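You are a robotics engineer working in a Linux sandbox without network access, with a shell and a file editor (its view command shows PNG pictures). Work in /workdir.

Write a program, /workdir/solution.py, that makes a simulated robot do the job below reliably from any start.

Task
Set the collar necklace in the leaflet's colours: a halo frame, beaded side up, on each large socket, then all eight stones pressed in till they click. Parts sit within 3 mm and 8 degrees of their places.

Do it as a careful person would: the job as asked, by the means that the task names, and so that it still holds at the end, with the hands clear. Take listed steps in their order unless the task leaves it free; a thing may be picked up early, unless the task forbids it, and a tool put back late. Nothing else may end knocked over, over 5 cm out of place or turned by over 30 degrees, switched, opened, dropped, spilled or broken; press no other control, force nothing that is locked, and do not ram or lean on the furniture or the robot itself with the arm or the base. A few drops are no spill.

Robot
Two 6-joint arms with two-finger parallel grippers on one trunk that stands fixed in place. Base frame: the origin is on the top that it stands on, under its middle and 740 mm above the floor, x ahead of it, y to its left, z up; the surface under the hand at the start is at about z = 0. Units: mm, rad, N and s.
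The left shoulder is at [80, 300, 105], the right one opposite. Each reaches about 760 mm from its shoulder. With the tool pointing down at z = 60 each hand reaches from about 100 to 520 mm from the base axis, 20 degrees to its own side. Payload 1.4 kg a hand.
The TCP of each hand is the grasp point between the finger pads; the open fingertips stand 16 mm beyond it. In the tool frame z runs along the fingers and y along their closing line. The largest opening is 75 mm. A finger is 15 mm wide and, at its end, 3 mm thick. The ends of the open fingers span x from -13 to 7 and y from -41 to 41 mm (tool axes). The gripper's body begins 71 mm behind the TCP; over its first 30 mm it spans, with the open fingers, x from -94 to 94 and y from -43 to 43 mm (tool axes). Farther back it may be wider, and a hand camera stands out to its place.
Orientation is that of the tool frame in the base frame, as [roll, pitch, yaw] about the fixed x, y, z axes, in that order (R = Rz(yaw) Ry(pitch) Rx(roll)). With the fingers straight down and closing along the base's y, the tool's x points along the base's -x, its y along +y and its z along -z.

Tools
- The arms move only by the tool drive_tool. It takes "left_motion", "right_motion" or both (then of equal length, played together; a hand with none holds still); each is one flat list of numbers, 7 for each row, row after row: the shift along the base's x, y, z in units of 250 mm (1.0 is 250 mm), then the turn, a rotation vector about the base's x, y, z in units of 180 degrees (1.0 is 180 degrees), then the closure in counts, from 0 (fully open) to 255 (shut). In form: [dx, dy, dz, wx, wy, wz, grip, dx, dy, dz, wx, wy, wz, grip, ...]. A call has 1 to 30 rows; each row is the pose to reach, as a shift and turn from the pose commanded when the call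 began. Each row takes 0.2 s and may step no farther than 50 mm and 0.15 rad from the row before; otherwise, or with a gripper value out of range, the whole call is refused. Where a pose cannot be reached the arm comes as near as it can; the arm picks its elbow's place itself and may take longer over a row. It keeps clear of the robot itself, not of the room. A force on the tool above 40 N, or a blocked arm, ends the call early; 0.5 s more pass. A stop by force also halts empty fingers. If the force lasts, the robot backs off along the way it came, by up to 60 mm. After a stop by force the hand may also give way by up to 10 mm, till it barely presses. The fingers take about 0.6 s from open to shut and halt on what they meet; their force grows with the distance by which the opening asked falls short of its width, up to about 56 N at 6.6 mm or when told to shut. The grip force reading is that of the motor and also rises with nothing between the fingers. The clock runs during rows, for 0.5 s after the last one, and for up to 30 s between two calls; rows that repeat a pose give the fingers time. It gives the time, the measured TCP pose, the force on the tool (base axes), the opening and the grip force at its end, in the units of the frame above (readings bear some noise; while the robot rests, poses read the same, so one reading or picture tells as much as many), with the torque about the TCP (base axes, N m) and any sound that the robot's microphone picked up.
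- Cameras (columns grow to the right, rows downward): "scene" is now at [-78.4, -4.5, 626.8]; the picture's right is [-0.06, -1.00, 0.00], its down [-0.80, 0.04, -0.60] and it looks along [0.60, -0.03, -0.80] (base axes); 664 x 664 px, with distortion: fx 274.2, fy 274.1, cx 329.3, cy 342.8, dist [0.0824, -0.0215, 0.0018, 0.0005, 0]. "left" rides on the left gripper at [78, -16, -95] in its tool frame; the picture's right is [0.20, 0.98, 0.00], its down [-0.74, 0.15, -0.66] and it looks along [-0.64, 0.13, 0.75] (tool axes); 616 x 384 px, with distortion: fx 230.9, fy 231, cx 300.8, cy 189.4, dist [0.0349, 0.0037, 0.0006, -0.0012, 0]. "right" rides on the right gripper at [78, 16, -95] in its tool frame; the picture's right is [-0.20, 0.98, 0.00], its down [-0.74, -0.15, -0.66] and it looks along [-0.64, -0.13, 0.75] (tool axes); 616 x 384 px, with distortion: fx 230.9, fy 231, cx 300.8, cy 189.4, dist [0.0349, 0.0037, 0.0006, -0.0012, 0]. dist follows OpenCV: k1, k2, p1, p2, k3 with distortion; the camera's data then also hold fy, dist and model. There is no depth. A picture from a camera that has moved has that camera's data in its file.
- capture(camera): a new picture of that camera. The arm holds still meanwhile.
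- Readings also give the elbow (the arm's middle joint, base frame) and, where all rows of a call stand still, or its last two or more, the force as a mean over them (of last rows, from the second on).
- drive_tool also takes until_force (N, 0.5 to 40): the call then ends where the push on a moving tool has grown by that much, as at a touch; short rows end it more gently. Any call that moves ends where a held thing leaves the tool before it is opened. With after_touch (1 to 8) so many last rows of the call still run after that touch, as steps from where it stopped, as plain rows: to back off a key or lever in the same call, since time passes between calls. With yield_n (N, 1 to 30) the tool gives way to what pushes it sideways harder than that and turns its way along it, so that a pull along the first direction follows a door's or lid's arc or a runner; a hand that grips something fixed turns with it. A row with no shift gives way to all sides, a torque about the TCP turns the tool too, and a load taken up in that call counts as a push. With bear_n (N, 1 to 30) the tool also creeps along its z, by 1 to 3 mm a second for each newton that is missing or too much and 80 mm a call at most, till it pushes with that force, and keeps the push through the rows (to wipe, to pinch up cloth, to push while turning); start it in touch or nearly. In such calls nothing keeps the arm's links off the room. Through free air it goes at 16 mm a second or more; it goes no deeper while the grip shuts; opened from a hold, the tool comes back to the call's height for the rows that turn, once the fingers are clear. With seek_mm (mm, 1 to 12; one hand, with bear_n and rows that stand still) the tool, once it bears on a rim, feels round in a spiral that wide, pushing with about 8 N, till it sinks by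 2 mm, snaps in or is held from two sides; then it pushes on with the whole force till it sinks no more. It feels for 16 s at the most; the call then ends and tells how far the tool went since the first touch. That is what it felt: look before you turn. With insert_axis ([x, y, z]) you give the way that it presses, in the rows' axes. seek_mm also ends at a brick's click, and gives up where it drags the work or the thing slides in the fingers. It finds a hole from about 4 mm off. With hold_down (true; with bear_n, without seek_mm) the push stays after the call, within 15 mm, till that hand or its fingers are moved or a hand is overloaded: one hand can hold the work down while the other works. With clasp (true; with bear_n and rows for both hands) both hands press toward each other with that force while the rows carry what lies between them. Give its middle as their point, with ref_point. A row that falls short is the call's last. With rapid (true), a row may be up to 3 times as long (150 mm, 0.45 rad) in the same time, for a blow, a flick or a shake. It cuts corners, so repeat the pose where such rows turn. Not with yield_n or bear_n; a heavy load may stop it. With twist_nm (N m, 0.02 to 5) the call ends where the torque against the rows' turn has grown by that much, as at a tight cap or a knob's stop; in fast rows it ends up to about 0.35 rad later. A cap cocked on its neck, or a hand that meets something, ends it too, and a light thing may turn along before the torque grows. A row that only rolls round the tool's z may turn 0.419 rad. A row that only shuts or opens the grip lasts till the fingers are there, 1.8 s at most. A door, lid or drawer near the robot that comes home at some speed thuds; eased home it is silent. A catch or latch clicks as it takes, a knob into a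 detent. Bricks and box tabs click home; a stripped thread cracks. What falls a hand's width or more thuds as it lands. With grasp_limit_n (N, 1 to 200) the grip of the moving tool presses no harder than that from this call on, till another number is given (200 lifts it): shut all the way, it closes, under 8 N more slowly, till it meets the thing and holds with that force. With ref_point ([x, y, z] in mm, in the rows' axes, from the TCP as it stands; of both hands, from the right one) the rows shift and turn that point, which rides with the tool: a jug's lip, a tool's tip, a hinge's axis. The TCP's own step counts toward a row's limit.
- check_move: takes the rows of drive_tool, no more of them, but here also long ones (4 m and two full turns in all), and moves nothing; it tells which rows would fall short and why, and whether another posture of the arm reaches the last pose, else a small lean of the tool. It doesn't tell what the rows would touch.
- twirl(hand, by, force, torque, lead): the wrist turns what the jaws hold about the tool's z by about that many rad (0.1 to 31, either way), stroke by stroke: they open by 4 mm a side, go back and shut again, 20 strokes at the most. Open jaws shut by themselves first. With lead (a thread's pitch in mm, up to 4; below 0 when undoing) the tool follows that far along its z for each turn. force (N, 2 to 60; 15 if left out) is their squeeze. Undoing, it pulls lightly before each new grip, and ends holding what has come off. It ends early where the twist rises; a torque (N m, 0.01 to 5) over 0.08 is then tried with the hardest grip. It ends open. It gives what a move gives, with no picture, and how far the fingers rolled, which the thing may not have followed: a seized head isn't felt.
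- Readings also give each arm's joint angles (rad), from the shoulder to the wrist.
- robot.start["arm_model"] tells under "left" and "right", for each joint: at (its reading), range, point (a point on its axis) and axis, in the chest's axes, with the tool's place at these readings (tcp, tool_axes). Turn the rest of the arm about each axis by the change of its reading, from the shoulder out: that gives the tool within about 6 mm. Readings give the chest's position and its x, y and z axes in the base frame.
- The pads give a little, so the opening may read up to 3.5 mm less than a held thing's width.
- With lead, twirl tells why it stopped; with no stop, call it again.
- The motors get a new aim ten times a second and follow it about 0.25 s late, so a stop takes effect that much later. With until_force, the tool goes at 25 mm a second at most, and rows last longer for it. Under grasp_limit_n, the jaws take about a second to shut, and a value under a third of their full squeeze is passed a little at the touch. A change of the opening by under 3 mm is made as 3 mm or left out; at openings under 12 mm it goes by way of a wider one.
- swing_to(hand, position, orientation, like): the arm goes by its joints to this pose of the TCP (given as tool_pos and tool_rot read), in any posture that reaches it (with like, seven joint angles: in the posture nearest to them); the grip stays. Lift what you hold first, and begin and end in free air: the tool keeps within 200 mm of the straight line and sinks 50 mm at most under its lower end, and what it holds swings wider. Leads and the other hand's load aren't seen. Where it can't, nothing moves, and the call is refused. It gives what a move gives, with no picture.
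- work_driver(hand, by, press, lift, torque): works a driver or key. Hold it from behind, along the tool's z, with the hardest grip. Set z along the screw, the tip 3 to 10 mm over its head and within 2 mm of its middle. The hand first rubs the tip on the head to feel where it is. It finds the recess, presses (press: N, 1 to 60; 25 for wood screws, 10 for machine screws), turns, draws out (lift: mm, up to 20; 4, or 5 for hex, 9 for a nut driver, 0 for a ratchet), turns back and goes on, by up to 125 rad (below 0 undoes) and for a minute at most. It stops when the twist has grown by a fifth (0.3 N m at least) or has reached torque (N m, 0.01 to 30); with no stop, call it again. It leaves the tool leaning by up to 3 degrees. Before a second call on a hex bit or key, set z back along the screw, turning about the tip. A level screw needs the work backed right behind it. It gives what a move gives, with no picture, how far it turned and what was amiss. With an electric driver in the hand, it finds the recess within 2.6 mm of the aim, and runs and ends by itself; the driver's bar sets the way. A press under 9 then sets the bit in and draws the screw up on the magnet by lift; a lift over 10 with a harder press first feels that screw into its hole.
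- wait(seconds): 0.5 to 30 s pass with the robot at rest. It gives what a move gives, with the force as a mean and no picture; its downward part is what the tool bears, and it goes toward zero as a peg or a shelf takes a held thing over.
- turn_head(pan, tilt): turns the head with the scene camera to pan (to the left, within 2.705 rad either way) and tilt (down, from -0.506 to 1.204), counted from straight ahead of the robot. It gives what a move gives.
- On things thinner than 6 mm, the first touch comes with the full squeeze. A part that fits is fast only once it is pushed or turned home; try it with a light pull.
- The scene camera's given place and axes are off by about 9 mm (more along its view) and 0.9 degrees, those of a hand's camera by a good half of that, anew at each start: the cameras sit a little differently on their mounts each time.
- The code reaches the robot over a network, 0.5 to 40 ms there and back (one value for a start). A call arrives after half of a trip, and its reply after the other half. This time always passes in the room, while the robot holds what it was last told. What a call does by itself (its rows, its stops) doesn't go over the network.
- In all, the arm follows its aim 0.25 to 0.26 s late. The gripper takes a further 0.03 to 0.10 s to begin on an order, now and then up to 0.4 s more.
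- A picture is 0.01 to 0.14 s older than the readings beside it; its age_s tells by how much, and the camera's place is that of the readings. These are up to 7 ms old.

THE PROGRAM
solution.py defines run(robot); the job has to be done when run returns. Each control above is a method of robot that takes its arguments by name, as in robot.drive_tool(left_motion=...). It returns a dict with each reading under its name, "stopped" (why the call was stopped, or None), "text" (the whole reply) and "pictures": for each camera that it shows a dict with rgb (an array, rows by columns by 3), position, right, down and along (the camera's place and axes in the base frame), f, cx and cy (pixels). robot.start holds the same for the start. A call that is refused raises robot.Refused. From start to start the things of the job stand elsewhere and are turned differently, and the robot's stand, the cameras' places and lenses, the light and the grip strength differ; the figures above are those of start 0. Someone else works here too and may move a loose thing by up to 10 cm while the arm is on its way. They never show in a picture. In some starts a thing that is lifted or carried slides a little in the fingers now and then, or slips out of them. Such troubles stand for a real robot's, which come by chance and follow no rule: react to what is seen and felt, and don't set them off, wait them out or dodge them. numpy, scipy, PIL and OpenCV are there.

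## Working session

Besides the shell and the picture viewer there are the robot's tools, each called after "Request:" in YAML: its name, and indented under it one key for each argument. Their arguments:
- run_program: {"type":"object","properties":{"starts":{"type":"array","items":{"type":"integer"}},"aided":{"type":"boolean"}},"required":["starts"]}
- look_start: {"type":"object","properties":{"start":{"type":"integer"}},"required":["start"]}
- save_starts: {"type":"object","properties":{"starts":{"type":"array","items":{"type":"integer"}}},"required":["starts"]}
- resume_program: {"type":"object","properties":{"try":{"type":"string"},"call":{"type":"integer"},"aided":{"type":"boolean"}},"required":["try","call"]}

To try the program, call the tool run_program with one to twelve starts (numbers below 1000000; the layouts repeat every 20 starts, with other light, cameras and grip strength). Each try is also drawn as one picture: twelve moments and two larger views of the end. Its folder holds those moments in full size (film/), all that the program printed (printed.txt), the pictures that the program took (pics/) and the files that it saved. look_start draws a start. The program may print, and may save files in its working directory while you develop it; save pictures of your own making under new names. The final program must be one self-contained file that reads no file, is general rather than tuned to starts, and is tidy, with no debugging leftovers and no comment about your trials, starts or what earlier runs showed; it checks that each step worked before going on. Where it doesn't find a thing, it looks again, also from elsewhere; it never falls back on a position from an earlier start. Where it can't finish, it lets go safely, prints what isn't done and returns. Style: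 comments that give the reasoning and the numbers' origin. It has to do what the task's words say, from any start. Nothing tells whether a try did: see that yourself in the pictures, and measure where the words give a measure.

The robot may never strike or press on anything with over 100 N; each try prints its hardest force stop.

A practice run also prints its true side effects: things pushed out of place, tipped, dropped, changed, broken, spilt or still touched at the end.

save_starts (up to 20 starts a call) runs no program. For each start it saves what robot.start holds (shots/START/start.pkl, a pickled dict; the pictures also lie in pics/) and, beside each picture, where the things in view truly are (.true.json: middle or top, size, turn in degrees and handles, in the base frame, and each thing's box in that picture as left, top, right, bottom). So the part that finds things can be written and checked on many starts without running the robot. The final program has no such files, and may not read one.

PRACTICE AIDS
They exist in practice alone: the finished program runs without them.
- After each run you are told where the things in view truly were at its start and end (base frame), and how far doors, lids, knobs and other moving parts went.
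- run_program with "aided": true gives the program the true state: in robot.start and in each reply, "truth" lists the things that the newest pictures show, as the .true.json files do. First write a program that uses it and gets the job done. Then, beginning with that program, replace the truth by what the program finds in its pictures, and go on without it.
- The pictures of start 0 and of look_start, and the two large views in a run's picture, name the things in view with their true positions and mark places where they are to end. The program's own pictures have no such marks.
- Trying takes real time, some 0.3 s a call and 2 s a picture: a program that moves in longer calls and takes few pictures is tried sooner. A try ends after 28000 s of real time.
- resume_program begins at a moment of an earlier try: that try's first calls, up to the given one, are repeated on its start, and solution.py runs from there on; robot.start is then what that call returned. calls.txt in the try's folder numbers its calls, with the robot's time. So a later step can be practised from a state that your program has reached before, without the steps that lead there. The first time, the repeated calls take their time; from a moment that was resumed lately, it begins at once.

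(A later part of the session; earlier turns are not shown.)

Request:
run_program:
  starts: [288,289,292,293,294,295,296,298,299,310]
  aided: true

```text
start 288: the program ran to its end; ended at 1112 s after 814 calls; force stops 0; side effects: none; picture: runs/038_start288/film.png
truly, at the start (base frame, mm): gold halo frame middle [387.0, 83.0, 17.0], turned -90.0 degrees; black halo frame middle [387.0, 139.0, 17.0], turned -90.0 degrees; gold halo frame middle [387.0, -243.0, 17.0], turned -90.0 degrees; black halo frame middle [387.0, -187.0, 17.0], turned -90.0 degrees; gold halo frame middle [331.0, 139.0, 17.0], turned -90.0 degrees; teal snap stone middle [484.0, -79.0, 15.0], turned 160.0 degrees; pink snap stone middle [507.0, -15.0, 19.0], turned -84.0 degrees; purple snap stone middle [466.0, -194.0, 15.0], turned 176.0 degrees; pink snap stone middle [299.0, -338.0, 7.0], turned 133.0 degrees; teal snap stone middle [290.0, 225.0, 7.0], turned -177.0 degrees; white mini snap middle [175.0, -225.0, 6.0], turned 37.0 degrees; red mini snap middle [263.0, -77.0, 14.0], turned 79.0 degrees; white mini snap middle [460.0, 114.0, 14.0], turned -161.0 degrees; necklace project board middle [367.0, -52.0, 9.0], turned -90.0 degrees; collar necklace middle [363.0, -52.0, 11.0], turned -90.0 degrees; necklace leaflet middle [654.0, -53.0, 133.0], turned -90.0 degrees
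truly, at the end (base frame, mm): gold halo frame middle [313.0, -52.0, 12.0], turned 0.0 degrees; black halo frame middle [322.0, -14.0, 12.0], turned -108.0 degrees; gold halo frame middle [349.0, -118.0, 12.0], turned -82.0 degrees; black halo frame middle [323.0, -90.0, 12.0], turned -86.0 degrees; gold halo frame middle [346.0, 16.0, 12.0], turned -95.0 degrees; teal snap stone middle [349.0, -118.0, 17.0], turned 61.0 degrees; pink snap stone middle [321.0, -14.0, 17.0], turned 100.0 degrees; purple snap stone middle [313.0, -52.0, 17.0], turned 102.0 degrees; pink snap stone middle [323.0, -89.0, 17.0], turned 143.0 degrees; teal snap stone middle [346.0, 16.0, 17.0], turned 169.0 degrees; white mini snap middle [285.0, -91.0, 16.0], turned 62.0 degrees; red mini snap middle [278.0, -53.0, 16.0], turned 79.0 degrees; white mini snap middle [284.0, -14.0, 16.0], turned -117.0 degrees; collar necklace middle [362.0, -51.0, 11.0], turned -89.0 degrees; necklace project board middle [367.0, -52.0, 9.0], turned -90.0 degrees
All five frames are laid and all eight stones have clicked.
calls 814 real s 1117 cpu 179

start 289: the program ran to its end; ended at 1059 s after 768 calls; force stops 0; side effects: none; picture: runs/038_start289/film.png
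truly, at the start (base frame, mm): gold halo frame middle [387.0, -17.0, 17.0], turned -90.0 degrees; black halo frame middle [387.0, 39.0, 17.0], turned -90.0 degrees; gold halo frame middle [387.0, -343.0, 17.0], turned -90.0 degrees; black halo frame middle [387.0, -287.0, 17.0], turned -90.0 degrees; gold halo frame middle [331.0, 39.0, 17.0], turned -90.0 degrees; teal snap stone middle [472.0, -185.0, 15.0], turned 169.0 degrees; pink snap stone middle [375.0, -186.0, 15.0], turned 63.0 degrees; purple snap stone middle [450.0, -327.0, 15.0], turned -153.0 degrees; pink snap stone middle [240.0, -157.0, 15.0], turned -1.0 degrees; teal snap stone middle [248.0, -59.0, 15.0], turned -152.0 degrees; white mini snap middle [245.0, -20.0, 14.0], turned -88.0 degrees; red mini snap middle [199.0, -285.0, 6.0], turned 140.0 degrees; white mini snap middle [361.0, -124.0, 14.0], turned 92.0 degrees; necklace project board middle [367.0, -152.0, 9.0], turned -90.0 degrees; collar necklace middle [363.0, -152.0, 11.0], turned -90.0 degrees; necklace leaflet middle [637.0, -152.0, 133.0], turned -90.0 degrees
truly, at the end (base frame, mm): gold halo frame middle [314.0, -151.0, 12.0], turned -10.0 degrees; black halo frame middle [323.0, -114.0, 12.0], turned 1.0 degrees; gold halo frame middle [349.0, -218.0, 12.0], turned -134.0 degrees; black halo frame middle [323.0, -188.0, 12.0], turned -83.0 degrees; gold halo frame middle [348.0, -84.0, 12.0], turned -36.0 degrees; teal snap stone middle [349.0, -218.0, 17.0], turned 127.0 degrees; pink snap stone middle [323.0, -113.0, 17.0], turned 68.0 degrees; purple snap stone middle [314.0, -151.0, 17.0], turned 178.0 degrees; pink snap stone middle [324.0, -189.0, 17.0], turned 102.0 degrees; teal snap stone middle [348.0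, -84.0, 17.0], turned -137.0 degrees; white mini snap middle [286.0, -113.0, 16.0], turned -102.0 degrees; red mini snap middle [279.0, -151.0, 16.0], turned 105.0 degrees; white mini snap middle [286.0, -190.0, 16.0], turned 106.0 degrees; collar necklace middle [363.0, -151.0, 11.0], turned -90.0 degrees; necklace project board middle [367.0, -152.0, 9.0], turned -90.0 degrees; necklace leaflet middle [637.0, -152.0, 133.0], turned -90.0 degrees
Setback: the pink large stone isn't where it was.
All five frames are laid and all eight stones have clicked.
calls 768 real s 1097 cpu 179

start 292: the program ran to its end; ended at 1260 s after 1001 calls; force stops 0; side effects: none; picture: runs/038_start292/film.png
truly, at the start (base frame, mm): gold halo frame middle [337.0, 83.0, 17.0], turned -90.0 degrees; black halo frame middle [337.0, 139.0, 17.0], turned -90.0 degrees; gold halo frame middle [337.0, -243.0, 17.0], turned -90.0 degrees; black halo frame middle [337.0, -187.0, 17.0], turned -90.0 degrees; gold halo frame middle [281.0, 139.0, 17.0], turned -90.0 degrees; teal snap stone middle [330.0, 2.0, 15.0], turned -177.0 degrees; pink snap stone middle [399.0, -6.0, 15.0], turned -179.0 degrees; purple snap stone middle [387.0, -259.0, 15.0], turned -148.0 degrees; pink snap stone middle [205.0, -235.0, 15.0], turned -5.0 degrees; teal snap stone middle [91.0, 89.0, 7.0], turned -160.0 degrees; white mini snap middle [186.0, 109.0, 13.0], turned 167.0 degrees; red mini snap middle [157.0, -243.0, 6.0], turned -4.0 degrees; white mini snap middle [357.0, -102.0, 14.0], turned -39.0 degrees; necklace project board middle [317.0, -52.0, 9.0], turned -90.0 degrees; collar necklace middle [313.0, -52.0, 11.0], turned -90.0 degrees; necklace leaflet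 middle [587.0, -52.0, 133.0], turned -90.0 degrees
truly, at the end (base frame, mm): gold halo frame middle [265.0, -51.0, 12.0], turned -91.0 degrees; black halo frame middle [274.0, -14.0, 12.0], turned -94.0 degrees; gold halo frame middle [299.0, -118.0, 12.0], turned -156.0 degrees; black halo frame middle [273.0, -89.0, 12.0], turned -86.0 degrees; gold halo frame middle [298.0, 17.0, 12.0], turned -90.0 degrees; teal snap stone middle [299.0, -118.0, 17.0], turned -82.0 degrees; pink snap stone middle [273.0, -13.0, 17.0], turned -112.0 degrees; purple snap stone middle [265.0, -51.0, 17.0], turned -171.0 degrees; pink snap stone middle [274.0, -89.0, 17.0], turned 52.0 degrees; teal snap stone middle [298.0, 16.0, 17.0], turned -149.0 degrees; white mini snap middle [236.0, -13.0, 16.0], turned 143.0 degrees; red mini snap middle [230.0, -51.0, 16.0], turned 26.0 degrees; white mini snap middle [236.0, -90.0, 16.0], turned -30.0 degrees; collar necklace middle [313.0, -51.0, 11.0], turned -90.0 degrees; necklace project board middle [317.0, -52.0, 9.0], turned -90.0 degrees
All five frames are laid and all eight stones have clicked.
calls 1001 real s 1184 cpu 181

start 293: the program ran to its end; ended at 1184 s after 1023 calls; force stops 0; side effects: none; picture: runs/038_start293/film.png
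truly, at the start (base frame, mm): gold halo frame middle [337.0, 133.0, 17.0], turned -90.0 degrees; black halo frame middle [337.0, 189.0, 17.0], turned -90.0 degrees; gold halo frame middle [337.0, -193.0, 17.0], turned -90.0 degrees; black halo frame middle [337.0, -137.0, 17.0], turned -90.0 degrees; gold halo frame middle [281.0, 189.0, 17.0], turned -90.0 degrees; teal snap stone middle [403.0, -112.0, 15.0], turned -101.0 degrees; pink snap stone middle [278.0, -78.0, 15.0], turned -35.0 degrees; purple snap stone middle [442.0, 104.0, 15.0], turned 101.0 degrees; pink snap stone middle [119.0, 116.0, 7.0], turned 65.0 degrees; teal snap stone middle [137.0, 182.0, 7.0], turned -43.0 degrees; white mini snap middle [224.0, -26.0, 14.0], turned -23.0 degrees; red mini snap middle [197.0, 130.0, 14.0], turned 156.0 degrees; white mini snap middle [366.0, -9.0, 14.0], turned 156.0 degrees; necklace project board middle [317.0, -2.0, 9.0], turned -90.0 degrees; collar necklace middle [313.0, -2.0, 11.0], turned -90.0 degrees; necklace leaflet middle [587.0, -2.0, 133.0], turned -90.0 degrees
truly, at the end (base frame, mm): gold halo frame middle [264.0, -1.0, 12.0], turned -90.0 degrees; black halo frame middle [273.0, 37.0, 12.0], turned -24.0 degrees; gold halo frame middle [298.0, -68.0, 12.0], turned -56.0 degrees; black halo frame middle [273.0, -39.0, 12.0], turned -88.0 degrees; gold halo frame middle [298.0, 65.0, 12.0], turned -96.0 degrees; teal snap stone middle [298.0, -69.0, 17.0], turned -136.0 degrees; pink snap stone middle [273.0, -39.0, 17.0], turned -46.0 degrees; purple snap stone middle [264.0, -1.0, 17.0], turned 146.0 degrees; pink snap stone middle [273.0, 36.0, 17.0], turned 80.0 degrees; teal snap stone middle [299.0, 66.0, 17.0], turned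 -75.0 degrees; white mini snap middle [235.0, -39.0, 16.0], turned 51.0 degrees; red mini snap middle [229.0, -1.0, 16.0], turned 180.0 degrees; white mini snap middle [236.0, 37.0, 16.0], turned 132.0 degrees; collar necklace middle [313.0, -2.0, 11.0], turned -90.0 degrees; necklace project board middle [317.0, -2.0, 9.0], turned -90.0 degrees
All five frames are laid and all eight stones have clicked.
calls 1023 real s 1132 cpu 157

start 294: the program ran to its end; ended at 1458 s after 1116 calls; force stops 0; side effects: none; picture: runs/038_start294/film.png
truly, at the start (base frame, mm): gold halo frame middle [337.0, -67.0, 17.0], turned -90.0 degrees; black halo frame middle [337.0, -11.0, 17.0], turned -90.0 degrees; gold halo frame middle [337.0, -393.0, 17.0], turned -90.0 degrees; black halo frame middle [337.0, -337.0, 17.0], turned -90.0 degrees; gold halo frame middle [281.0, -11.0, 17.0], turned -90.0 degrees; teal snap stone middle [278.0, -267.0, 15.0], turned 16.0 degrees; pink snap stone middle [336.0, -270.0, 15.0], turned 100.0 degrees; purple snap stone middle [438.0, -237.0, 15.0], turned -85.0 degrees; pink snap stone middle [187.0, -20.0, 15.0], turned 120.0 degrees; teal snap stone middle [189.0, -225.0, 15.0], turned 125.0 degrees; white mini snap middle [256.0, -142.0, 14.0], turned 60.0 degrees; red mini snap middle [250.0, -102.0, 14.0], turned -163.0 degrees; white mini snap middle [388.0, 1.0, 14.0], turned 39.0 degrees; necklace project board middle [317.0, -202.0, 9.0], turned -90.0 degrees; collar necklace middle [313.0, -202.0, 11.0], turned -90.0 degrees; necklace leaflet middle [587.0, -202.0, 133.0], turned -90.0 degrees
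truly, at the end (base frame, mm): gold halo frame middle [264.0, -205.0, 12.0], turned -7.0 degrees; black halo frame middle [271.0, -167.0, 12.0], turned 5.0 degrees; gold halo frame middle [300.0, -271.0, 12.0], turned -134.0 degrees; black halo frame middle [274.0, -242.0, 12.0], turned -39.0 degrees; gold halo frame middle [296.0, -137.0, 12.0], turned -35.0 degrees; teal snap stone middle [296.0, -137.0, 17.0], turned 28.0 degrees; pink snap stone middle [274.0, -242.0, 17.0], turned 36.0 degrees; purple snap stone middle [264.0, -205.0, 17.0], turned -174.0 degrees; pink snap stone middle [272.0, -167.0, 17.0], turned -178.0 degrees; teal snap stone middle [299.0, -271.0, 17.0], turned 146.0 degrees; white mini snap middle [236.0, -244.0, 16.0], turned 31.0 degrees; red mini snap middle [229.0, -205.0, 16.0], turned 47.0 degrees; white mini snap middle [234.0, -167.0, 16.0], turned 137.0 degrees; collar necklace middle [312.0, -203.0, 11.0], turned -89.0 degrees; necklace project board middle [317.0, -202.0, 9.0], turned -90.0 degrees; necklace leaflet middle [587.0, -202.0, 133.0], turned -90.0 degrees
Setback: the red mini stone isn't where it was.
All five frames are laid and all eight stones have clicked.
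calls 1116 real s 1287 cpu 205

start 295: the program ran to its end; ended at 1814 s after 1347 calls; force stops 0; side effects: none; picture: runs/038_start295/film.png
truly, at the start (base frame, mm): gold halo frame middle [387.0, 83.0, 17.0], turned -90.0 degrees; black halo frame middle [387.0, 139.0, 17.0], turned -90.0 degrees; gold halo frame middle [387.0, -243.0, 17.0], turned -90.0 degrees; black halo frame middle [387.0, -187.0, 17.0], turned -90.0 degrees; gold halo frame middle [331.0, 139.0, 17.0], turned -90.0 degrees; teal snap stone middle [345.0, 1.0, 17.0], turned 5.0 degrees; pink snap stone middle [393.0, -17.0, 15.0], turned 7.0 degrees; purple snap stone middle [387.0, -136.0, 15.0], turned 169.0 degrees; pink snap stone middle [192.0, -3.0, 7.0], turned -157.0 degrees; teal snap stone middle [321.0, 235.0, 7.0], turned 27.0 degrees; white mini snap middle [297.0, -122.0, 14.0], turned -67.0 degrees; red mini snap middle [151.0, -143.0, 6.0], turned 65.0 degrees; white mini snap middle [430.0, -113.0, 14.0], turned -116.0 degrees; necklace project board middle [367.0, -52.0, 9.0], turned -90.0 degrees; collar necklace middle [363.0, -52.0, 11.0], turned -90.0 degrees; necklace leaflet middle [637.0, -52.0, 133.0], turned -90.0 degrees
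truly, at the end (base frame, mm): gold halo frame middle [314.0, -51.0, 12.0], turned -94.0 degrees; black halo frame middle [323.0, -14.0, 12.0], turned -32.0 degrees; gold halo frame middle [347.0, -119.0, 12.0], turned -158.0 degrees; black halo frame middle [322.0, -90.0, 12.0], turned -91.0 degrees; gold halo frame middle [349.0, 15.0, 12.0], turned -91.0 degrees; teal snap stone middle [347.0, -119.0, 17.0], turned 11.0 degrees; pink snap stone middle [322.0, -89.0, 17.0], turned -4.0 degrees; purple snap stone middle [314.0, -52.0, 17.0], turned -171.0 degrees; pink snap stone middle [323.0, -14.0, 17.0], turned -69.0 degrees; teal snap stone middle [349.0, 15.0, 17.0], turned 17.0 degrees; white mini snap middle [286.0, -13.0, 16.0], turned -1.0 degrees; red mini snap middle [279.0, -51.0, 16.0], turned 70.0 degrees; white mini snap middle [285.0, -90.0, 16.0], turned -171.0 degrees; collar necklace middle [363.0, -52.0, 11.0], turned -91.0 degrees; necklace project board middle [367.0, -52.0, 9.0], turned -90.0 degrees
Setback: the pink large stone isn't where it was.
Setback: the pink large stone isn't where it was.
Setback: the pink large stone isn't where it was.
Setback: the pink large stone isn't where it was.
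Setback: the pink large stone isn't where it was.
Setback: the pink large stone isn't where it was.
All five frames are laid and all eight stones have clicked.
calls 1347 real s 1556 cpu 310

start 296: the program ran to its end; ended at 2083 s after 1501 calls; force stops 0; side effects: none; picture: runs/038_start296/film.png
truly, at the start (base frame, mm): gold halo frame middle [387.0, -17.0, 17.0], turned -90.0 degrees; black halo frame middle [387.0, 39.0, 17.0], turned -90.0 degrees; gold halo frame middle [387.0, -343.0, 17.0], turned -90.0 degrees; black halo frame middle [387.0, -287.0, 17.0], turned -90.0 degrees; gold halo frame middle [331.0, 39.0, 17.0], turned -90.0 degrees; teal snap stone middle [476.0, -286.0, 15.0], turned -8.0 degrees; pink snap stone middle [444.0, -22.0, 15.0], turned -151.0 degrees; purple snap stone middle [427.0, -236.0, 15.0], turned -18.0 degrees; pink snap stone middle [274.0, -37.0, 15.0], turned 178.0 degrees; teal snap stone middle [211.0, -244.0, 7.0], turned -71.0 degrees; white mini snap middle [260.0, -117.0, 14.0], turned -112.0 degrees; red mini snap middle [305.0, -31.0, 14.0], turned -115.0 degrees; white mini snap middle [495.0, -117.0, 14.0], turned -63.0 degrees; necklace project board middle [367.0, -152.0, 9.0], turned -90.0 degrees; collar necklace middle [363.0, -152.0, 11.0], turned -90.0 degrees; necklace leaflet middle [637.0, -152.0, 133.0], turned -90.0 degrees
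truly, at the end (base frame, mm): gold halo frame middle [315.0, -150.0, 12.0], turned -10.0 degrees; black halo frame middle [326.0, -112.0, 12.0], turned -24.0 degrees; gold halo frame middle [348.0, -218.0, 12.0], turned -42.0 degrees; black halo frame middle [323.0, -188.0, 12.0], turned -35.0 degrees; gold halo frame middle [352.0, -84.0, 12.0], turned -72.0 degrees; teal snap stone middle [347.0, -218.0, 17.0], turned -84.0 degrees; pink snap stone middle [326.0, -112.0, 17.0], turned -78.0 degrees; purple snap stone middle [315.0, -149.0, 17.0], turned -53.0 degrees; pink snap stone middle [323.0, -187.0, 17.0], turned -108.0 degrees; teal snap stone middle [352.0, -84.0, 17.0], turned -89.0 degrees; white mini snap middle [286.0, -187.0, 16.0], turned 56.0 degrees; red mini snap middle [281.0, -148.0, 16.0], turned 157.0 degrees; white mini snap middle [288.0, -110.0, 16.0], turned -161.0 degrees; collar necklace middle [364.0, -151.0, 11.0], turned -92.0 degrees; necklace project board middle [367.0, -152.0, 9.0], turned -90.0 degrees; necklace leaflet middle [637.0, -152.0, 133.0], turned -90.0 degrees
Setback: the overturned mini stone isn't where it was.
Setback: the right hand meets something 2.6 mm over its aim.
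Setback: the white mini stone doesn't find socket 6.
Setback: the white mini stone isn't where it was.
All five frames are laid and all eight stones have clicked.
calls 1501 real s 1716 cpu 263

start 298: the program ran to its end; ended at 1335 s after 1040 calls; force stops 0; side effects: none; picture: runs/038_start298/film.png
truly, at the start (base frame, mm): gold halo frame middle [387.0, 83.0, 17.0], turned -90.0 degrees; black halo frame middle [387.0, 139.0, 17.0], turned -90.0 degrees; gold halo frame middle [387.0, -243.0, 17.0], turned -90.0 degrees; black halo frame middle [387.0, -187.0, 17.0], turned -90.0 degrees; gold halo frame middle [331.0, 139.0, 17.0], turned -90.0 degrees; teal snap stone middle [428.0, -98.0, 16.0], turned -177.0 degrees; pink snap stone middle [473.0, -125.0, 15.0], turned -71.0 degrees; purple snap stone middle [392.0, -1.0, 15.0], turned 125.0 degrees; pink snap stone middle [216.0, 157.0, 9.0], turned 88.0 degrees; teal snap stone middle [307.0, -18.0, 17.0], turned 168.0 degrees; white mini snap middle [318.0, 230.0, 6.0], turned -168.0 degrees; red mini snap middle [162.0, -237.0, 6.0], turned 30.0 degrees; necklace project board middle [367.0, -52.0, 9.0], turned -90.0 degrees; collar necklace middle [363.0, -52.0, 11.0], turned -90.0 degrees; necklace leaflet middle [637.0, -52.0, 133.0], turned -90.0 degrees
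truly, at the end (base frame, mm): gold halo frame middle [313.0, -52.0, 12.0], turned -93.0 degrees; black halo frame middle [322.0, -14.0, 12.0], turned -102.0 degrees; gold halo frame middle [347.0, -119.0, 12.0], turned -147.0 degrees; black halo frame middle [322.0, -90.0, 12.0], turned -86.0 degrees; gold halo frame middle [347.0, 15.0, 12.0], turned -96.0 degrees; teal snap stone middle [348.0, 16.0, 17.0], turned 58.0 degrees; pink snap stone middle [322.0, -89.0, 17.0], turned -125.0 degrees; purple snap stone middle [313.0, -51.0, 17.0], turned -121.0 degrees; pink snap stone middle [322.0, -14.0, 17.0], turned 48.0 degrees; teal snap stone middle [347.0, -119.0, 17.0], turned -116.0 degrees; white mini snap middle [285.0, -13.0, 16.0], turned 161.0 degrees; red mini snap middle [278.0, -51.0, 16.0], turned 35.0 degrees; white mini snap middle [284.0, -90.0, 16.0], turned 85.0 degrees; collar necklace middle [362.0, -52.0, 11.0], turned -90.0 degrees; necklace project board middle [367.0, -52.0, 9.0], turned -90.0 degrees
Setback: the right hand meets something 7.5 mm over its aim.
All five frames are laid and all eight stones have clicked.
calls 1040 real s 1243 cpu 180

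start 299: the program ran to its end; ended at 2959 s after 2248 calls; force stops 0; side effects: none; picture: runs/038_start299/film.png
truly, at the start (base frame, mm): gold halo frame middle [387.0, 83.0, 17.0], turned -90.0 degrees; black halo frame middle [387.0, 139.0, 17.0], turned -90.0 degrees; gold halo frame middle [387.0, -243.0, 17.0], turned -90.0 degrees; black halo frame middle [387.0, -187.0, 17.0], turned -90.0 degrees; gold halo frame middle [331.0, 139.0, 17.0], turned -90.0 degrees; teal snap stone middle [476.0, -256.0, 15.0], turned -116.0 degrees; pink snap stone middle [501.0, -108.0, 17.0], turned 45.0 degrees; purple snap stone middle [368.0, -90.0, 15.0], turned 83.0 degrees; pink snap stone middle [310.0, -86.0, 17.0], turned 39.0 degrees; teal snap stone middle [238.0, 235.0, 7.0], turned 149.0 degrees; white mini snap middle [68.0, 100.0, 6.0], turned 152.0 degrees; red mini snap middle [208.0, -201.0, 6.0], turned 95.0 degrees; white mini snap middle [450.0, -15.0, 16.0], turned -173.0 degrees; necklace project board middle [367.0, -52.0, 9.0], turned -90.0 degrees; collar necklace middle [363.0, -52.0, 11.0], turned -90.0 degrees; necklace leaflet middle [637.0, -52.0, 133.0], turned -90.0 degrees
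truly, at the end (base frame, mm): gold halo frame middle [315.0, -51.0, 12.0], turned -91.0 degrees; black halo frame middle [324.0, -13.0, 12.0], turned -97.0 degrees; gold halo frame middle [349.0, -117.0, 12.0], turned -41.0 degrees; black halo frame middle [324.0, -88.0, 12.0], turned -86.0 degrees; gold halo frame middle [349.0, 17.0, 12.0], turned -94.0 degrees; teal snap stone middle [349.0, -117.0, 17.0], turned -171.0 degrees; pink snap stone middle [324.0, -88.0, 17.0], turned 135.0 degrees; purple snap stone middle [315.0, -50.0, 17.0], turned 93.0 degrees; pink snap stone middle [324.0, -12.0, 17.0], turned 123.0 degrees; teal snap stone middle [349.0, 17.0, 17.0], turned 124.0 degrees; white mini snap middle [29.0, 50.0, 5.0], turned 153.0 degrees; red mini snap middle [280.0, -50.0, 16.0], turned 126.0 degrees; white mini snap middle [286.0, -88.0, 16.0], turned -87.0 degrees; collar necklace middle [364.0, -50.0, 11.0], turned -90.0 degrees; necklace project board middle [367.0, -52.0, 9.0], turned -90.0 degrees
Setback: no hand can get at the white mini stone.
Setback: no hand can get at the white mini stone.
Setback: no hand can get at the white mini stone.
Setback: no hand can get at the white mini stone.
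Setback: the white mini stone isn't where it was.
Setback: the right hand ends 68 mm short of its goal; it was held back.
Setback: the white mini stone isn't where it was.
Setback: the overturned mini stone isn't where it was.
Setback: the right hand ends 21 mm short of its goal; it was held back.
Setback: the white mini stone isn't where it was.
Setback: the white mini stone isn't where it was.
Setback: no hand can get at the white mini stone.
Setback: no hand can get at the white mini stone.
Setback: no hand can get at the white mini stone.
Setback: no hand can get at the white mini stone.
Setback: no hand can get at the white mini stone.
Setback: no hand can get at the white mini stone.
Setback: no hand can get at the white mini stone.
Not done: the stone in socket 6.
calls 2248 real s 2120 cpu 482

start 310: the program ran to its end; ended at 1388 s after 1114 calls; force stops 0; side effects: none; picture: runs/038_start310/film.png
truly, at the start (base frame, mm): gold halo frame middle [337.0, 33.0, 17.0], turned -90.0 degrees; black halo frame middle [337.0, 89.0, 17.0], turned -90.0 degrees; gold halo frame middle [337.0, -293.0, 17.0], turned -90.0 degrees; black halo frame middle [337.0, -237.0, 17.0], turned -90.0 degrees; gold halo frame middle [281.0, 89.0, 17.0], turned -90.0 degrees; teal snap stone middle [444.0, -59.0, 15.0], turned 40.0 degrees; pink snap stone middle [325.0, -102.0, 15.0], turned -31.0 degrees; purple snap stone middle [400.0, -58.0, 15.0], turned 57.0 degrees; pink snap stone middle [174.0, -109.0, 19.0], turned 69.0 degrees; teal snap stone middle [257.0, -31.0, 15.0], turned -136.0 degrees; white mini snap middle [182.0, 135.0, 13.0], turned -87.0 degrees; red mini snap middle [258.0, -319.0, 14.0], turned 78.0 degrees;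 white mini snap middle [289.0, -156.0, 14.0], turned -150.0 degrees; necklace project board middle [317.0, -102.0, 9.0], turned -90.0 degrees; collar necklace middle [313.0, -102.0, 11.0], turned -90.0 degrees; necklace leaflet middle [587.0, -102.0, 133.0], turned -90.0 degrees
truly, at the end (base frame, mm): gold halo frame middle [265.0, -100.0, 12.0], turned 5.0 degrees; black halo frame middle [274.0, -62.0, 12.0], turned -96.0 degrees; gold halo frame middle [299.0, -167.0, 12.0], turned -131.0 degrees; black halo frame middle [275.0, -137.0, 12.0], turned -86.0 degrees; gold halo frame middle [299.0, -33.0, 12.0], turned -102.0 degrees; teal snap stone middle [299.0, -33.0, 17.0], turned -85.0 degrees; pink snap stone middle [274.0, -62.0, 17.0], turned -35.0 degrees; purple snap stone middle [265.0, -100.0, 17.0], turned 68.0 degrees; pink snap stone middle [274.0, -138.0, 17.0], turned 61.0 degrees; teal snap stone middle [300.0, -167.0, 17.0], turned -134.0 degrees; white mini snap middle [236.0, -62.0, 16.0], turned -123.0 degrees; red mini snap middle [230.0, -100.0, 16.0], turned 87.0 degrees; white mini snap middle [237.0, -139.0, 16.0], turned 29.0 degrees; collar necklace middle [314.0, -100.0, 11.0], turned -90.0 degrees; necklace project board middle [317.0, -102.0, 9.0], turned -90.0 degrees; necklace leaflet middle [587.0, -102.0, 133.0], turned -90.0 degrees
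All five frames are laid and all eight stones have clicked.
calls 1114 real s 1253 cpu 190
```

```bash
cd /workdir && wc -l src/*.py && cat runs/038_start299/notes.txt | head -150
```

```text
    18 src/00_doc.py
   185 src/10_base.py
   151 src/20_model.py
   345 src/30_arm.py
   138 src/40_locate.py
   427 src/45_parts.py
    49 src/47_leaflet.py
    82 src/50_ground.py
   244 src/60_bench.py
   150 src/70_stock.py
   409 src/80_hands.py
   216 src/90_job.py
  2414 total
[1] travel left [-75.  334.9 125. ] depth -2.97 0
[3] travel right [ -75.  -335.1  125. ] depth -2.89 0
[7] travel left [-32.   -12.12  65.  ] depth -3.88 0
[9] travel left [-40.88  21.    65.  ] depth -24.58 0
[11] travel left [-66.03 106.03  55.  ] depth -22.62 0
[13] travel left [ 39.88 102.9   55.  ] depth -24.13 0
[15] travel left [130.   100.25  55.  ] depth -27.81 0
[17] travel left [135.11 220.92  55.  ] depth -28.07 0
[19] travel left [ 39.88 222.9   55.  ] depth -23.39 0
[21] travel left [-66.03 226.03  55.  ] depth -16.19 0
[26] travel left [-172.9   230.12   55.  ] depth -4.61 0
[30] travel left [-170.25  120.     55.  ] depth -6.20 0
[33] travel left [-128.93  389.95  125.  ] depth -1.30 0
[35] travel right [-31.45  11.74  65.  ] depth -3.86 0
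[37] travel right [-40.33 -21.38  65.  ] depth -27.34 0
[39] travel right [ -62.9  -110.12   55.  ] depth -18.29 0
[41] travel right [  35.11 -100.92   55.  ] depth -18.45 0
[43] travel right [ 116.03 -106.03   55.  ] depth -24.92 0
[45] travel right [112.9    9.87  55.  ] depth -31.92 0
[47] travel right [ 139.88 -222.9    55.  ] depth -28.14 0
[49] travel right [  39.88 -222.9    55.  ] depth -26.01 0
[51] travel right [ -66.03 -226.03   55.  ] depth -16.47 0
[58] travel right [-170.92 -245.11   55.  ] depth -3.27 0
[62] travel right [-172.9  -110.12   55.  ] depth -3.32 0
[64] frame? [ 20.   135.49  17.5 ] 0.41 0.59 [ 0.22 -0.88]
[64] frame? [ 20.09 191.15  17.5 ] 0.43 0.47 [-0.03  0.08]
[64] frame? [-36.06 191.19  17.5 ] 0.49 0.45 [ 0.22 -0.9 ]
[64] frame? [  19.88 -134.76   17.5 ] 0.49 0.54 [0.03 0.06]
[64] frame? [  20.14 -191.06   17.5 ] 0.53 0.52 [ 0.27 -0.93]
[64] candidate pink large stone [133.01 -56.52  18.2 ] 41.34 0.69 3
[64] candidate teal large stone [ 109.12 -204.09   16.9 ] 0.00 1.20 2
[64] candidate purple large stone [  0.88 -38.03  16.9 ] 0.00 0.79 4
[64] candidate red mini stone [-157.66 -149.05    8.75] 0.00 0.45 3
[64] candidate teal large stone [-129.14  287.91    8.9 ] 0.00 1.08 1
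[64] candidate pink large stone [-58.26 -34.2   19.26] 24.00 0.80 4
[64] pale 1.00 [213.46 211.99 214.71]
[64] candidate white mini stone [-299.01  151.98    8.75] 0.00 0.90 0
[64] pale 1.00 [99.07 97.75 99.11]
[64] candidate white mini stone [-316.58   27.13    6.55] 90.00 0.84 0
[64] pale 0.91 [127.9  126.8  129.22]
[64] pale 1.00 [154.22 132.94 106.58]
[64] candidate white mini stone [-295.68   26.46    6.46] 104.97 0.43 0
[64] pale 0.99 [182.43 182.22 181.89]
[64] candidate white mini stone [82.97 36.95 19.05] 0.00 0.50 4
[64] pale 0.00 [38.74 36.83 38.13]
[64] pale 0.25 [133.97 108.62  83.38]
[64] pale 0.99 [157.13 135.96 108.81]
[64] candidate overturned mini stone [-254.56 -166.99    6.55] 112.60 0.25 0
[64] pale 0.47 [51.91 57.77 83.91]
[64] pale 1.00 [161.66 145.24 120.4 ]
[64] candidate overturned mini stone [-244.46  367.37    3.04] 171.00 0.50 0
[64] pale 0.14 [80.73 64.2  49.37]
[64] pale 1.00 [180.45 161.88 140.19]
[64] candidate white mini stone [-283.27   65.4     6.55] 90.00 0.36 0
[64] pale 0.98 [100.41  89.62  78.29]
[64] candidate white mini stone [-125.4   258.39    9.62] 46.33 0.26 2
[64] pale 0.00 [23.29 26.82 42.06]
[68] travel right [-131.72 -280.04  125.  ] depth -1.50 0
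[70] travel left [-118.67  281.86   38.  ] depth -0.25 0
[73] travel left [-129.14  275.81   38.  ] depth -4.86 0
[76] travel left [-123.09  298.39   38.  ] depth -2.44 0
[79] inspect teal large stone [-129.14  287.91    8.9 ] -> ('teal large stone', array([-128.65,  287.64,    8.9 ]), 0, 0.64)
[79] travel left [91.52 28.4  38.  ] depth -13.65 0
[81] travel left [94.65 40.08 38.  ] depth -22.29 0
[83] travel left [82.97 24.85 38.  ] depth -26.94 0
[85] pale 1.00 [132.11 133.89 135.21]
[85] inspect white mini stone [82.97 36.95 19.05] -> ('white mini stone', array([83.34, 37.05, 18.91]), 5, 0.47)
[88] travel left [-290.46  143.43   38.  ] depth -13.76 0
[94] travel left [-128.93  389.95  125.  ] depth -1.57 2
[98] travel right [-307.57  160.54   38.  ] depth -4.55 2
[104] travel right [-287.33  148.85   38.  ] depth -23.48 2
[107] pale 0.56 [144.07 134.06 123.65]
[107] inspect white mini stone [-299.01  151.98    8.75] -> ('white mini stone', array([-299.56,  151.59,    8.72]), 12, -0.14)
[113] travel right [-256.07   10.89   38.  ] depth -21.64 2
[118] travel right [-286.36  -28.57   38.  ] depth -7.27 0
[124] travel right [-208.86   27.72   38.  ] depth -9.65 1
[126] pale 1.00 [69.36 63.39 59.9 ]
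[126] inspect white mini stone [-316.58   27.13    6.55] -> ('white mini stone', array([-320.9 ,   27.75,    8.97]), 32, 0.4)
[126] stock gold frame[ 20. 135.  18.]0 black frame[ 20. 191.  18.]0 gold frame[-36. 191.  18.]0 black frame[  20. -135.   18.]0 gold frame[  20. -191.   18.]0 pink large stone[133. -57.  18.]41 teal large stone[ 109. -204.   17.]0 purple large stone[  1. -38.  17.]0 red mini stone[-158. -149.    9.]0 pink large stone[-58. -34.  19.]24 teal large stone[-129.  288.    9.]0 white mini stone[83. 37. 19.]5 white mini stone[-321.   28.    9.]32
[132] travel right [  89.57 -135.     55.  ] depth 4 2
[135] leaflet [  91.25 -134.75    0.  ] 0.20 0.55 [-0.98 -0.01  1.09  0.7   0.39  0.96  1.06  0.71 -0.96  0.01  0.01 -0.02  0.92  0.09  0.01 -0.01] [0.19 0.02 0.19 0.   0.12]
[135] travel right [-48.81 -25.98  38.  ] depth -13.61 0
[137] travel right [-46.89 -40.59  38.  ] depth -13.56 0
[139] travel right [-63.42 -24.06  38.  ] depth -13.58 0
[142] inspect pink large stone [-58.26 -34.2   19.26] -> ('pink large stone', array([-58.69, -34.13,  18.97]), 25, 0.42)
[142] == handle pink large stone [-58.69 -34.13  18.97] 25.37 -> None
[142] grip pink large stone 1.22 ('right', 0, 0, 1.2, 2.0, 9)
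[142] travel right [-55.99 -34.15  31.87] depth -13.71 0
[145] sight [0.29 0.15 0.02] 0.55 0.42
[147] steer 2 [ 1.38  0.81 -0.22]
[149] sight [-0.05 -0.02 -0.  ] 0.54 0.42
[152] sight [-0.05  0.2  -0.01] 0.43 0.42
[152] steer 2 [ 0.23 -0.05  0.41]
[153] soft 19.10
[153] pinch [-0.05 -0.26 -0.41]
[155] gauge [ 1.86  0.01 12.36] [-0.31  0.01 -0.02] 0.29 w 18.60 free [-0.08  0.1   0.11] [  0.   -10.96   0.  ] 0.33
[157] gauge [ 1.74  0.33 12.51] [-0.12  0.32  0.16] 0.33 w 18.60 free [0.06 0.18 0.03] [0.   2.24 0.  ] 0.40
[157] down [-70. -90.   8.] 1.48 25.64 0.00
[157] travel right [-67.85 -88.83  19.98] depth -18.68 0
[160] gauge [ 1.69 -0.16 12.26] [-0.05 -0.49 -0.25] 0.35 w 18.60 free [0.13 0.45 0.19] [ 0.   -8.71  0.  ] 0.42
[162] steer 2 [ 0.42 -0.04 -0.32]
[164] touch [-0.69 -0.42  0.4 ]
[166] eased 19.10 7.30
[168] == handle gold frame [-36.06 191.19  17.5 ] 0.00 -> 0
[168] grip gold frame 0.42 ('left', -40, 0, 1.2, 1.8, 9)
[169] travel right [-131.72 -280.04  125.  ] depth -2.97 0
[171] travel left [-34.76 190.1   25.1 ] depth -2.09 0
[174] sight [-0.15  0.39 -0.02] 0.40 0.49
[176] steer 2 [-0.55  0.83 -2.42]
[178] sight [ 0.81 -0.11  0.06] 0.31 0.49
[181] sight [ 0.05  0.2  -0.  ] 0.30 0.49
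[181] steer 2 [ 0.2  -0.12 -0.56]
[182] soft 29.30
[182] pinch [-0.23  0.03  0.41]
[184] gauge [ 1.35 -0.5  14.5 ] [ 0.38 -0.5   0.19] 0.25 w 28.40 free [-0.21 -0.22  0.02] [0.   8.67 0.  ] 0.29
[186] gauge [ 1.17 -0.67 14.54] [-0.18 -0.17  0.04] 0.26 w 28.40 free [-0.47  0.74 -0.17] [ 0.   -4.15 -0.  ] 0.35
[186] travel left [-17.14  65.62  26.04] depth -17.83 0
[189] gauge [ 1.2  -0.74 14.57] [ 0.03 -0.06  0.02] 0.23 w 28.40 free [-0.53  0.19 -0.09] [0.   5.58 0.  ] 0.25
[204] steer 15 [ 0.26 -0.07  0.4 ]
[206] gauge [ 1.28 -0.59 14.53] [ 0.08  0.15 -0.04] 0.28 w 28.40 free [ 0.05  0.29 -0.02] [0.   1.05 0.  ] 0.30
[206] frame down 0 0 [-0.33  0.37 -3.95]
[208] eased 29.30 7.00
[211] frame? [-18.38  67.22  12.7 ] 0.28 1.32 [ 0.24 -1.04]
[211] == handle black frame [ 20.09 191.15  17.5 ] 0.00 -> 1
[211] grip black frame 0.54 ('left', -60, 0, 1.2, 1.8, 9)
[211] travel left [ 20.94 189.68  25.1 ] depth -18.59 0
[214] sight [-0.05  0.48 -0.03] 0.45 0.43
[216] steer 2 [-0.91 -0.95  0.3 ]
[218] sight [-0.05 -0.17  0.01] 0.44 0.43
[222] sight [-0.12 -0.1   0.  ] 0.36 0.43
[222] steer 3 [-0.5   0.13 -0.36]
[223] soft 27.30
[223] pinch [ 0.39 -0.42  0.47]
[225] gauge [ 0.63 -0.05 14.31] [-0.96 -0.05 -0.06] 0.32 w 26.70 free [0.05 0.01 0.01] [0.   0.42 0.  ] 0.33
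[227] gauge [ 0.56  0.01 14.29] [-0.07  0.06 -0.03] 0.32 w 26.70 free [ 0.    0.12 -0.01] [0.   1.48 0.  ] 0.37
[227] travel left [-43.64  36.1   25.78] depth -18.88 0
[230] gauge [ 0.67  0.   14.3 ] [ 0.11 -0.01  0.01] 0.33 w 26.70 free [ 0.02  0.05 -0.  ] [0.   0.64 0.  ] 0.35
[240] steer 10 [-0.34  0.3   0.03]
[242] gauge [ 0.5  -0.21 14.35] [-0.17 -0.21  0.05] 0.32 w 26.70 free [-0.03  0.06 -0.01] [0.   0.49 0.  ] 0.33
[242] frame down 1 0 [-0.41  0.33 -3.65]
[244] eased 27.30 7.20
[247] frame? [-44.66  38.53  12.7 ] 0.49 1.16 [-0.05  0.11]
[247] == handle gold frame [ 20.   135.49  17.5 ] 0.00 -> 2
[247] grip gold frame 0.84 ('left', -55, 0, 1.2, 1.8, 9)
[247] travel left [ 20.98 134.1   25.1 ] depth -19.89 0
[250] sight [ 0.85 -0.04  0.05] 0.33 0.41
[252] steer 2 [ 0.6  -1.2  -0.31]
[254] sight [-1.2   0.05 -0.07] 0.33 0.41
[257] sight [-0.06 -0.02 -0.  ] 0.31 0.41
[257] steer 2 [ 0.53 -0.21 -0.3 ]
```

```bash
cd /workdir && cat src/90_job.py
```

```text
# ------------------------------------------------------------------- the job

TRIES = 16            # grips on parts of one colour without filling a socket; an overturned stone takes four
SETBACKS = 40


class Job(Hands):
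    """Deciding what to do next."""

    def __init__(self, robot):
        super().__init__(robot)
        self.colours = None       # of the frames and of the stones, from the leaflet
        self.tries = Counter()    # by colour, since a socket was last filled with it
        self.presses = Counter()  # by socket, since a stone was last taken out of it
        self.unfound = 0          # how many parts the last search left missing
        self.checked = set()      # the sockets that have had their last look
        self.stuck = 0            # tries at setting down what the hand holds

    def wanted(self):
        """The sockets to fill, with their colours; for stones only once no frame is left to be laid."""
        frames = [(k, colour) for k, colour in enumerate(self.colours[0]) if k not in self.frames]
        stones = [(k, colour) for k, colour in enumerate(self.colours[1])
                  if k not in self.stones and (k >= 5 or k in self.frames)]
        frames, stones = ([(k, colour) for k, colour in places if self.tries[colour] < TRIES]
                          for places in (frames, stones))
        return frames or stones

    def socket_under(self, part):
        """The empty socket of its colour in which a loose part stands already, if there is one."""
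        done, colours = (self.frames, self.colours[0]) if part.shape is FRAME else (self.stones, self.colours[1])
        for k, colour in enumerate(colours):
            if k not in done and colour == part.colour and (part.shape is not LARGE or k in self.frames):
                off = part.centre - self.seated(k, part.shape, colour).centre
                height, tilt = (1.2, 6) if part.shape is FRAME else (3.0, 15)
                if norm(off[:2]) < 2.3 and abs(off[2]) < height and tilt_of(part.axis) < tilt * DEG:
                    return k
        return None

    def in_the_way(self, part):
        """Whether a part lies where another one, or the fingers round it, must go."""
        if self.socket_under(part) is not None:
            return False
        return any(norm((part.centre - self.socket(k))[:2]) < part.shape.radius + (12 if k in self.frames or k >= 5 else 22)
                   for k in range(8) if k not in self.stones)

    def next_task(self):
        """The part to take next and its socket, which is None if it is only to be moved or turned over."""
        for part in self.loose:
            if self.tries[part.colour] < TRIES and (part.colour is None or self.in_the_way(part)):
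                return part, None
        # Parts of one colour go to their sockets without crossing over; what has failed often waits.
        wanted = self.wanted()
        costs = np.reshape([[norm(p.centre - self.socket(k)) ** 2 + 1e7 * (p.colour != colour) for p in self.loose]
                            for k, colour in wanted], (len(wanted), len(self.loose)))
        tasks = [(self.loose[column], wanted[row][0]) for row, column in zip(*linear_sum_assignment(costs))
                 if costs[row, column] < 1e7]
        return min(tasks, default=(None, None),
                   key=lambda task: self.tries[task[0].colour] // 8 + self.failures_at(task[0]) // 2)

    def failures_at(self, part):
        return sum(norm(T[:2, 3] - part.centre[:2]) < 40 for _, T in self.failures)

    def handle(self, part, k):
        """Take a part one step on: to its socket if one grip does it, else upright to a handy spot."""
        self.last_seen = part.centre
        if not on_post(part):
            found = self.inspect(part)
            self.loose.remove(part)
            if found is None:
                raise Trouble(f"the {part} isn't where it was")
            self.loose.append(found)
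            if found.colour != part.colour:
                return
            part = found
        note('== handle',part,part.centre,tilt_of(part.axis)/DEG,'->',k)  #dbg
        under = self.socket_under(part)
        if under is not None:
            if part.shape is FRAME or self.clicked.get(under):
                self.loose.remove(part)
                (self.frames if part.shape is FRAME else self.stones)[under] = part.colour
                return
            self.presses[under] = (self.presses[under] + 1) % 3
            if self.presses[under]:
                return self.press_home(part, under)
            k = None
        if k is not None and tilt_of(part.axis) < 8 * DEG:
            seats = {}

            def seating(arm, yaw, lean):
                if abs(lean) > (11 if part.shape is FRAME else 21) * DEG:
                    return np.inf
                if (arm, lean) not in seats:
                    axis = down(0, lean)[2]
                    held = replace(part, axis=axis, centre=TIP + [1.7, 0, -1.4] + axis * part.shape.rim / 2)
                    seats[arm, lean] = self.plan_seat(arm, held, k)[0]
                return seats[arm, lean]

            cost, grip = self.plan_grip(part, seating)
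            if cost < 9:
                self.pick(part, grip)
                return (self.seat_frame if part.shape is FRAME else self.seat_stone)(grip.arm, k)

        def righting(arm, yaw, lean):
            needed = wrapped(lean - pitch_of(part.axis, yaw))
            return min(tilt_cost(last - needed) + abs(last) / (25 * DEG)
                       for last in (0, np.clip(needed, LEANS[1], LEANS[-2]), np.clip(needed, LEANS[0], LEANS[-1])))

        cost, grip = self.plan_grip(part, righting)
        # Wedged between a wall and the arm's own foot, a part has to be pushed into the open first.
        cost -= 0.6 * tilt_cost(tilt_of(part.axis))
        if cost > 7.5:
            effort, push = self.plan_rake(part)
            note('rake?',effort,cost)  #dbg
            if effort < cost + 5:
                return self.rake(part, *push)
        if grip is None:
            self.attempt = None, pose(p=part.centre)
            raise Trouble(f"no hand can get at the {part}")
        self.pick(part, grip)
        self.set_down(grip.arm, 2 if k is None else k)

    def unload(self):
        """Set down what a setback has left in the hand; failing that, let go of it just over the ground."""
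        arm = self.out[0]
        self.last_seen = apply(arm.tool, self.held.centre)
        self.stuck += 1
        if not arm.empty and self.stuck < 3:
            self.set_down(arm, 2)
        else:
            if not arm.empty and self.stuck < 4:
                hull = self.held.moved(arm.tool).hull
                arm.move(shifted(arm.tool, min(self.ground().depth(hull) + 2, 0) * UP), pace=5)
            self.let_go(arm)
        self.stuck = 0

    def look_over(self):
        """Check the finished sockets. A stone that doesn't show there counts as missing again."""
        sockets = sorted(set(self.stones) - self.checked)
        self.checked.update(sockets)
        self.tag = 'check'  #dbg
        views, ground = self.survey([self.socket(k) for k in sockets]), Ground(self.collar, [])
        for k in sockets:
            stone = self.seated(k, LARGE if k < 5 else MINI, self.stones[k])
            found = recognise_stone(views, stone.middle, ground)
            note('check',k,found and (str(found),found.centre-stone.centre,round(tilt_of(found.axis)/DEG),round(float(found.score),2)))  #dbg
            if not (found and found.colour == stone.colour and found.score > 0.1 and norm(found.centre - stone.centre) < 3):
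                print(f"The {stone} doesn't show in socket {k + 1}.")
                self.last_seen = stone.centre
                del self.stones[k]

    def step(self):
        """Do the next thing; False once nothing is left that could be done."""
        if self.held:
            self.unload()
        if self.lost:
            self.overview()
        if sum(self.missing.values()) > self.unfound:
            self.take_stock(self.last_seen)
        self.unfound = sum(self.missing.values())
        self.colours = self.colours or self.pattern()
        part, k = self.next_task()
        if part:
            done = len(self.frames) + len(self.stones)
            self.tries[part.colour] += 1
            self.handle(part, k)
            if len(self.frames) + len(self.stones) > done:
                self.tries[part.colour] = 0
        elif self.wanted():
            # What is wanted isn't at hand: search again from other sides, and doubt what no socket wants.
            for colour in {colour for _, colour in self.wanted()}:
                self.tries[colour] += 4
            surplus = Counter(p.colour for p in self.parts) - Counter(sum(self.colours, []))
            self.loose, self.unfound = [p for p in self.loose if p.colour not in surplus], 0
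            raise Trouble("a part is missing")
        elif set(self.stones) - self.checked:
            self.look_over()
        else:
            return False
        return True

    def retire(self):
        """Leave the hands empty and clear of the work."""
        if self.held:
            self.unload()
        for arm in list(self.out):
            self.park(arm)

    def persist(self, action, patience):
        """Repeat action while it gives True or fails, up to so many setbacks."""
        while patience:
            try:
                if not action():
                    return
            except (Trouble, self.robot.Refused, np.linalg.LinAlgError) as trouble:
                print(f"Setback: {trouble}.")
                note('!! ',trouble)  #dbg
                patience -= 1
                self.failures += filter(None, [self.attempt])
                # A part that hasn't been found may be what was in the way.
                self.unfound = 0
                for arm in self.out:
                    arm.relax()

    def report(self):
        undone = [f"the frame on socket {k + 1}" for k in range(5) if k not in self.frames]
        undone += [f"the stone in socket {k + 1}" for k in range(8) if k not in self.stones]
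        print(f"Not done: {', '.join(undone)}." if undone else "All five frames are laid and all eight stones have clicked.")


def run(robot):
    job = Job(robot)
    job.persist(job.step, SETBACKS)
    job.persist(job.retire, 5)
    job.report()
```

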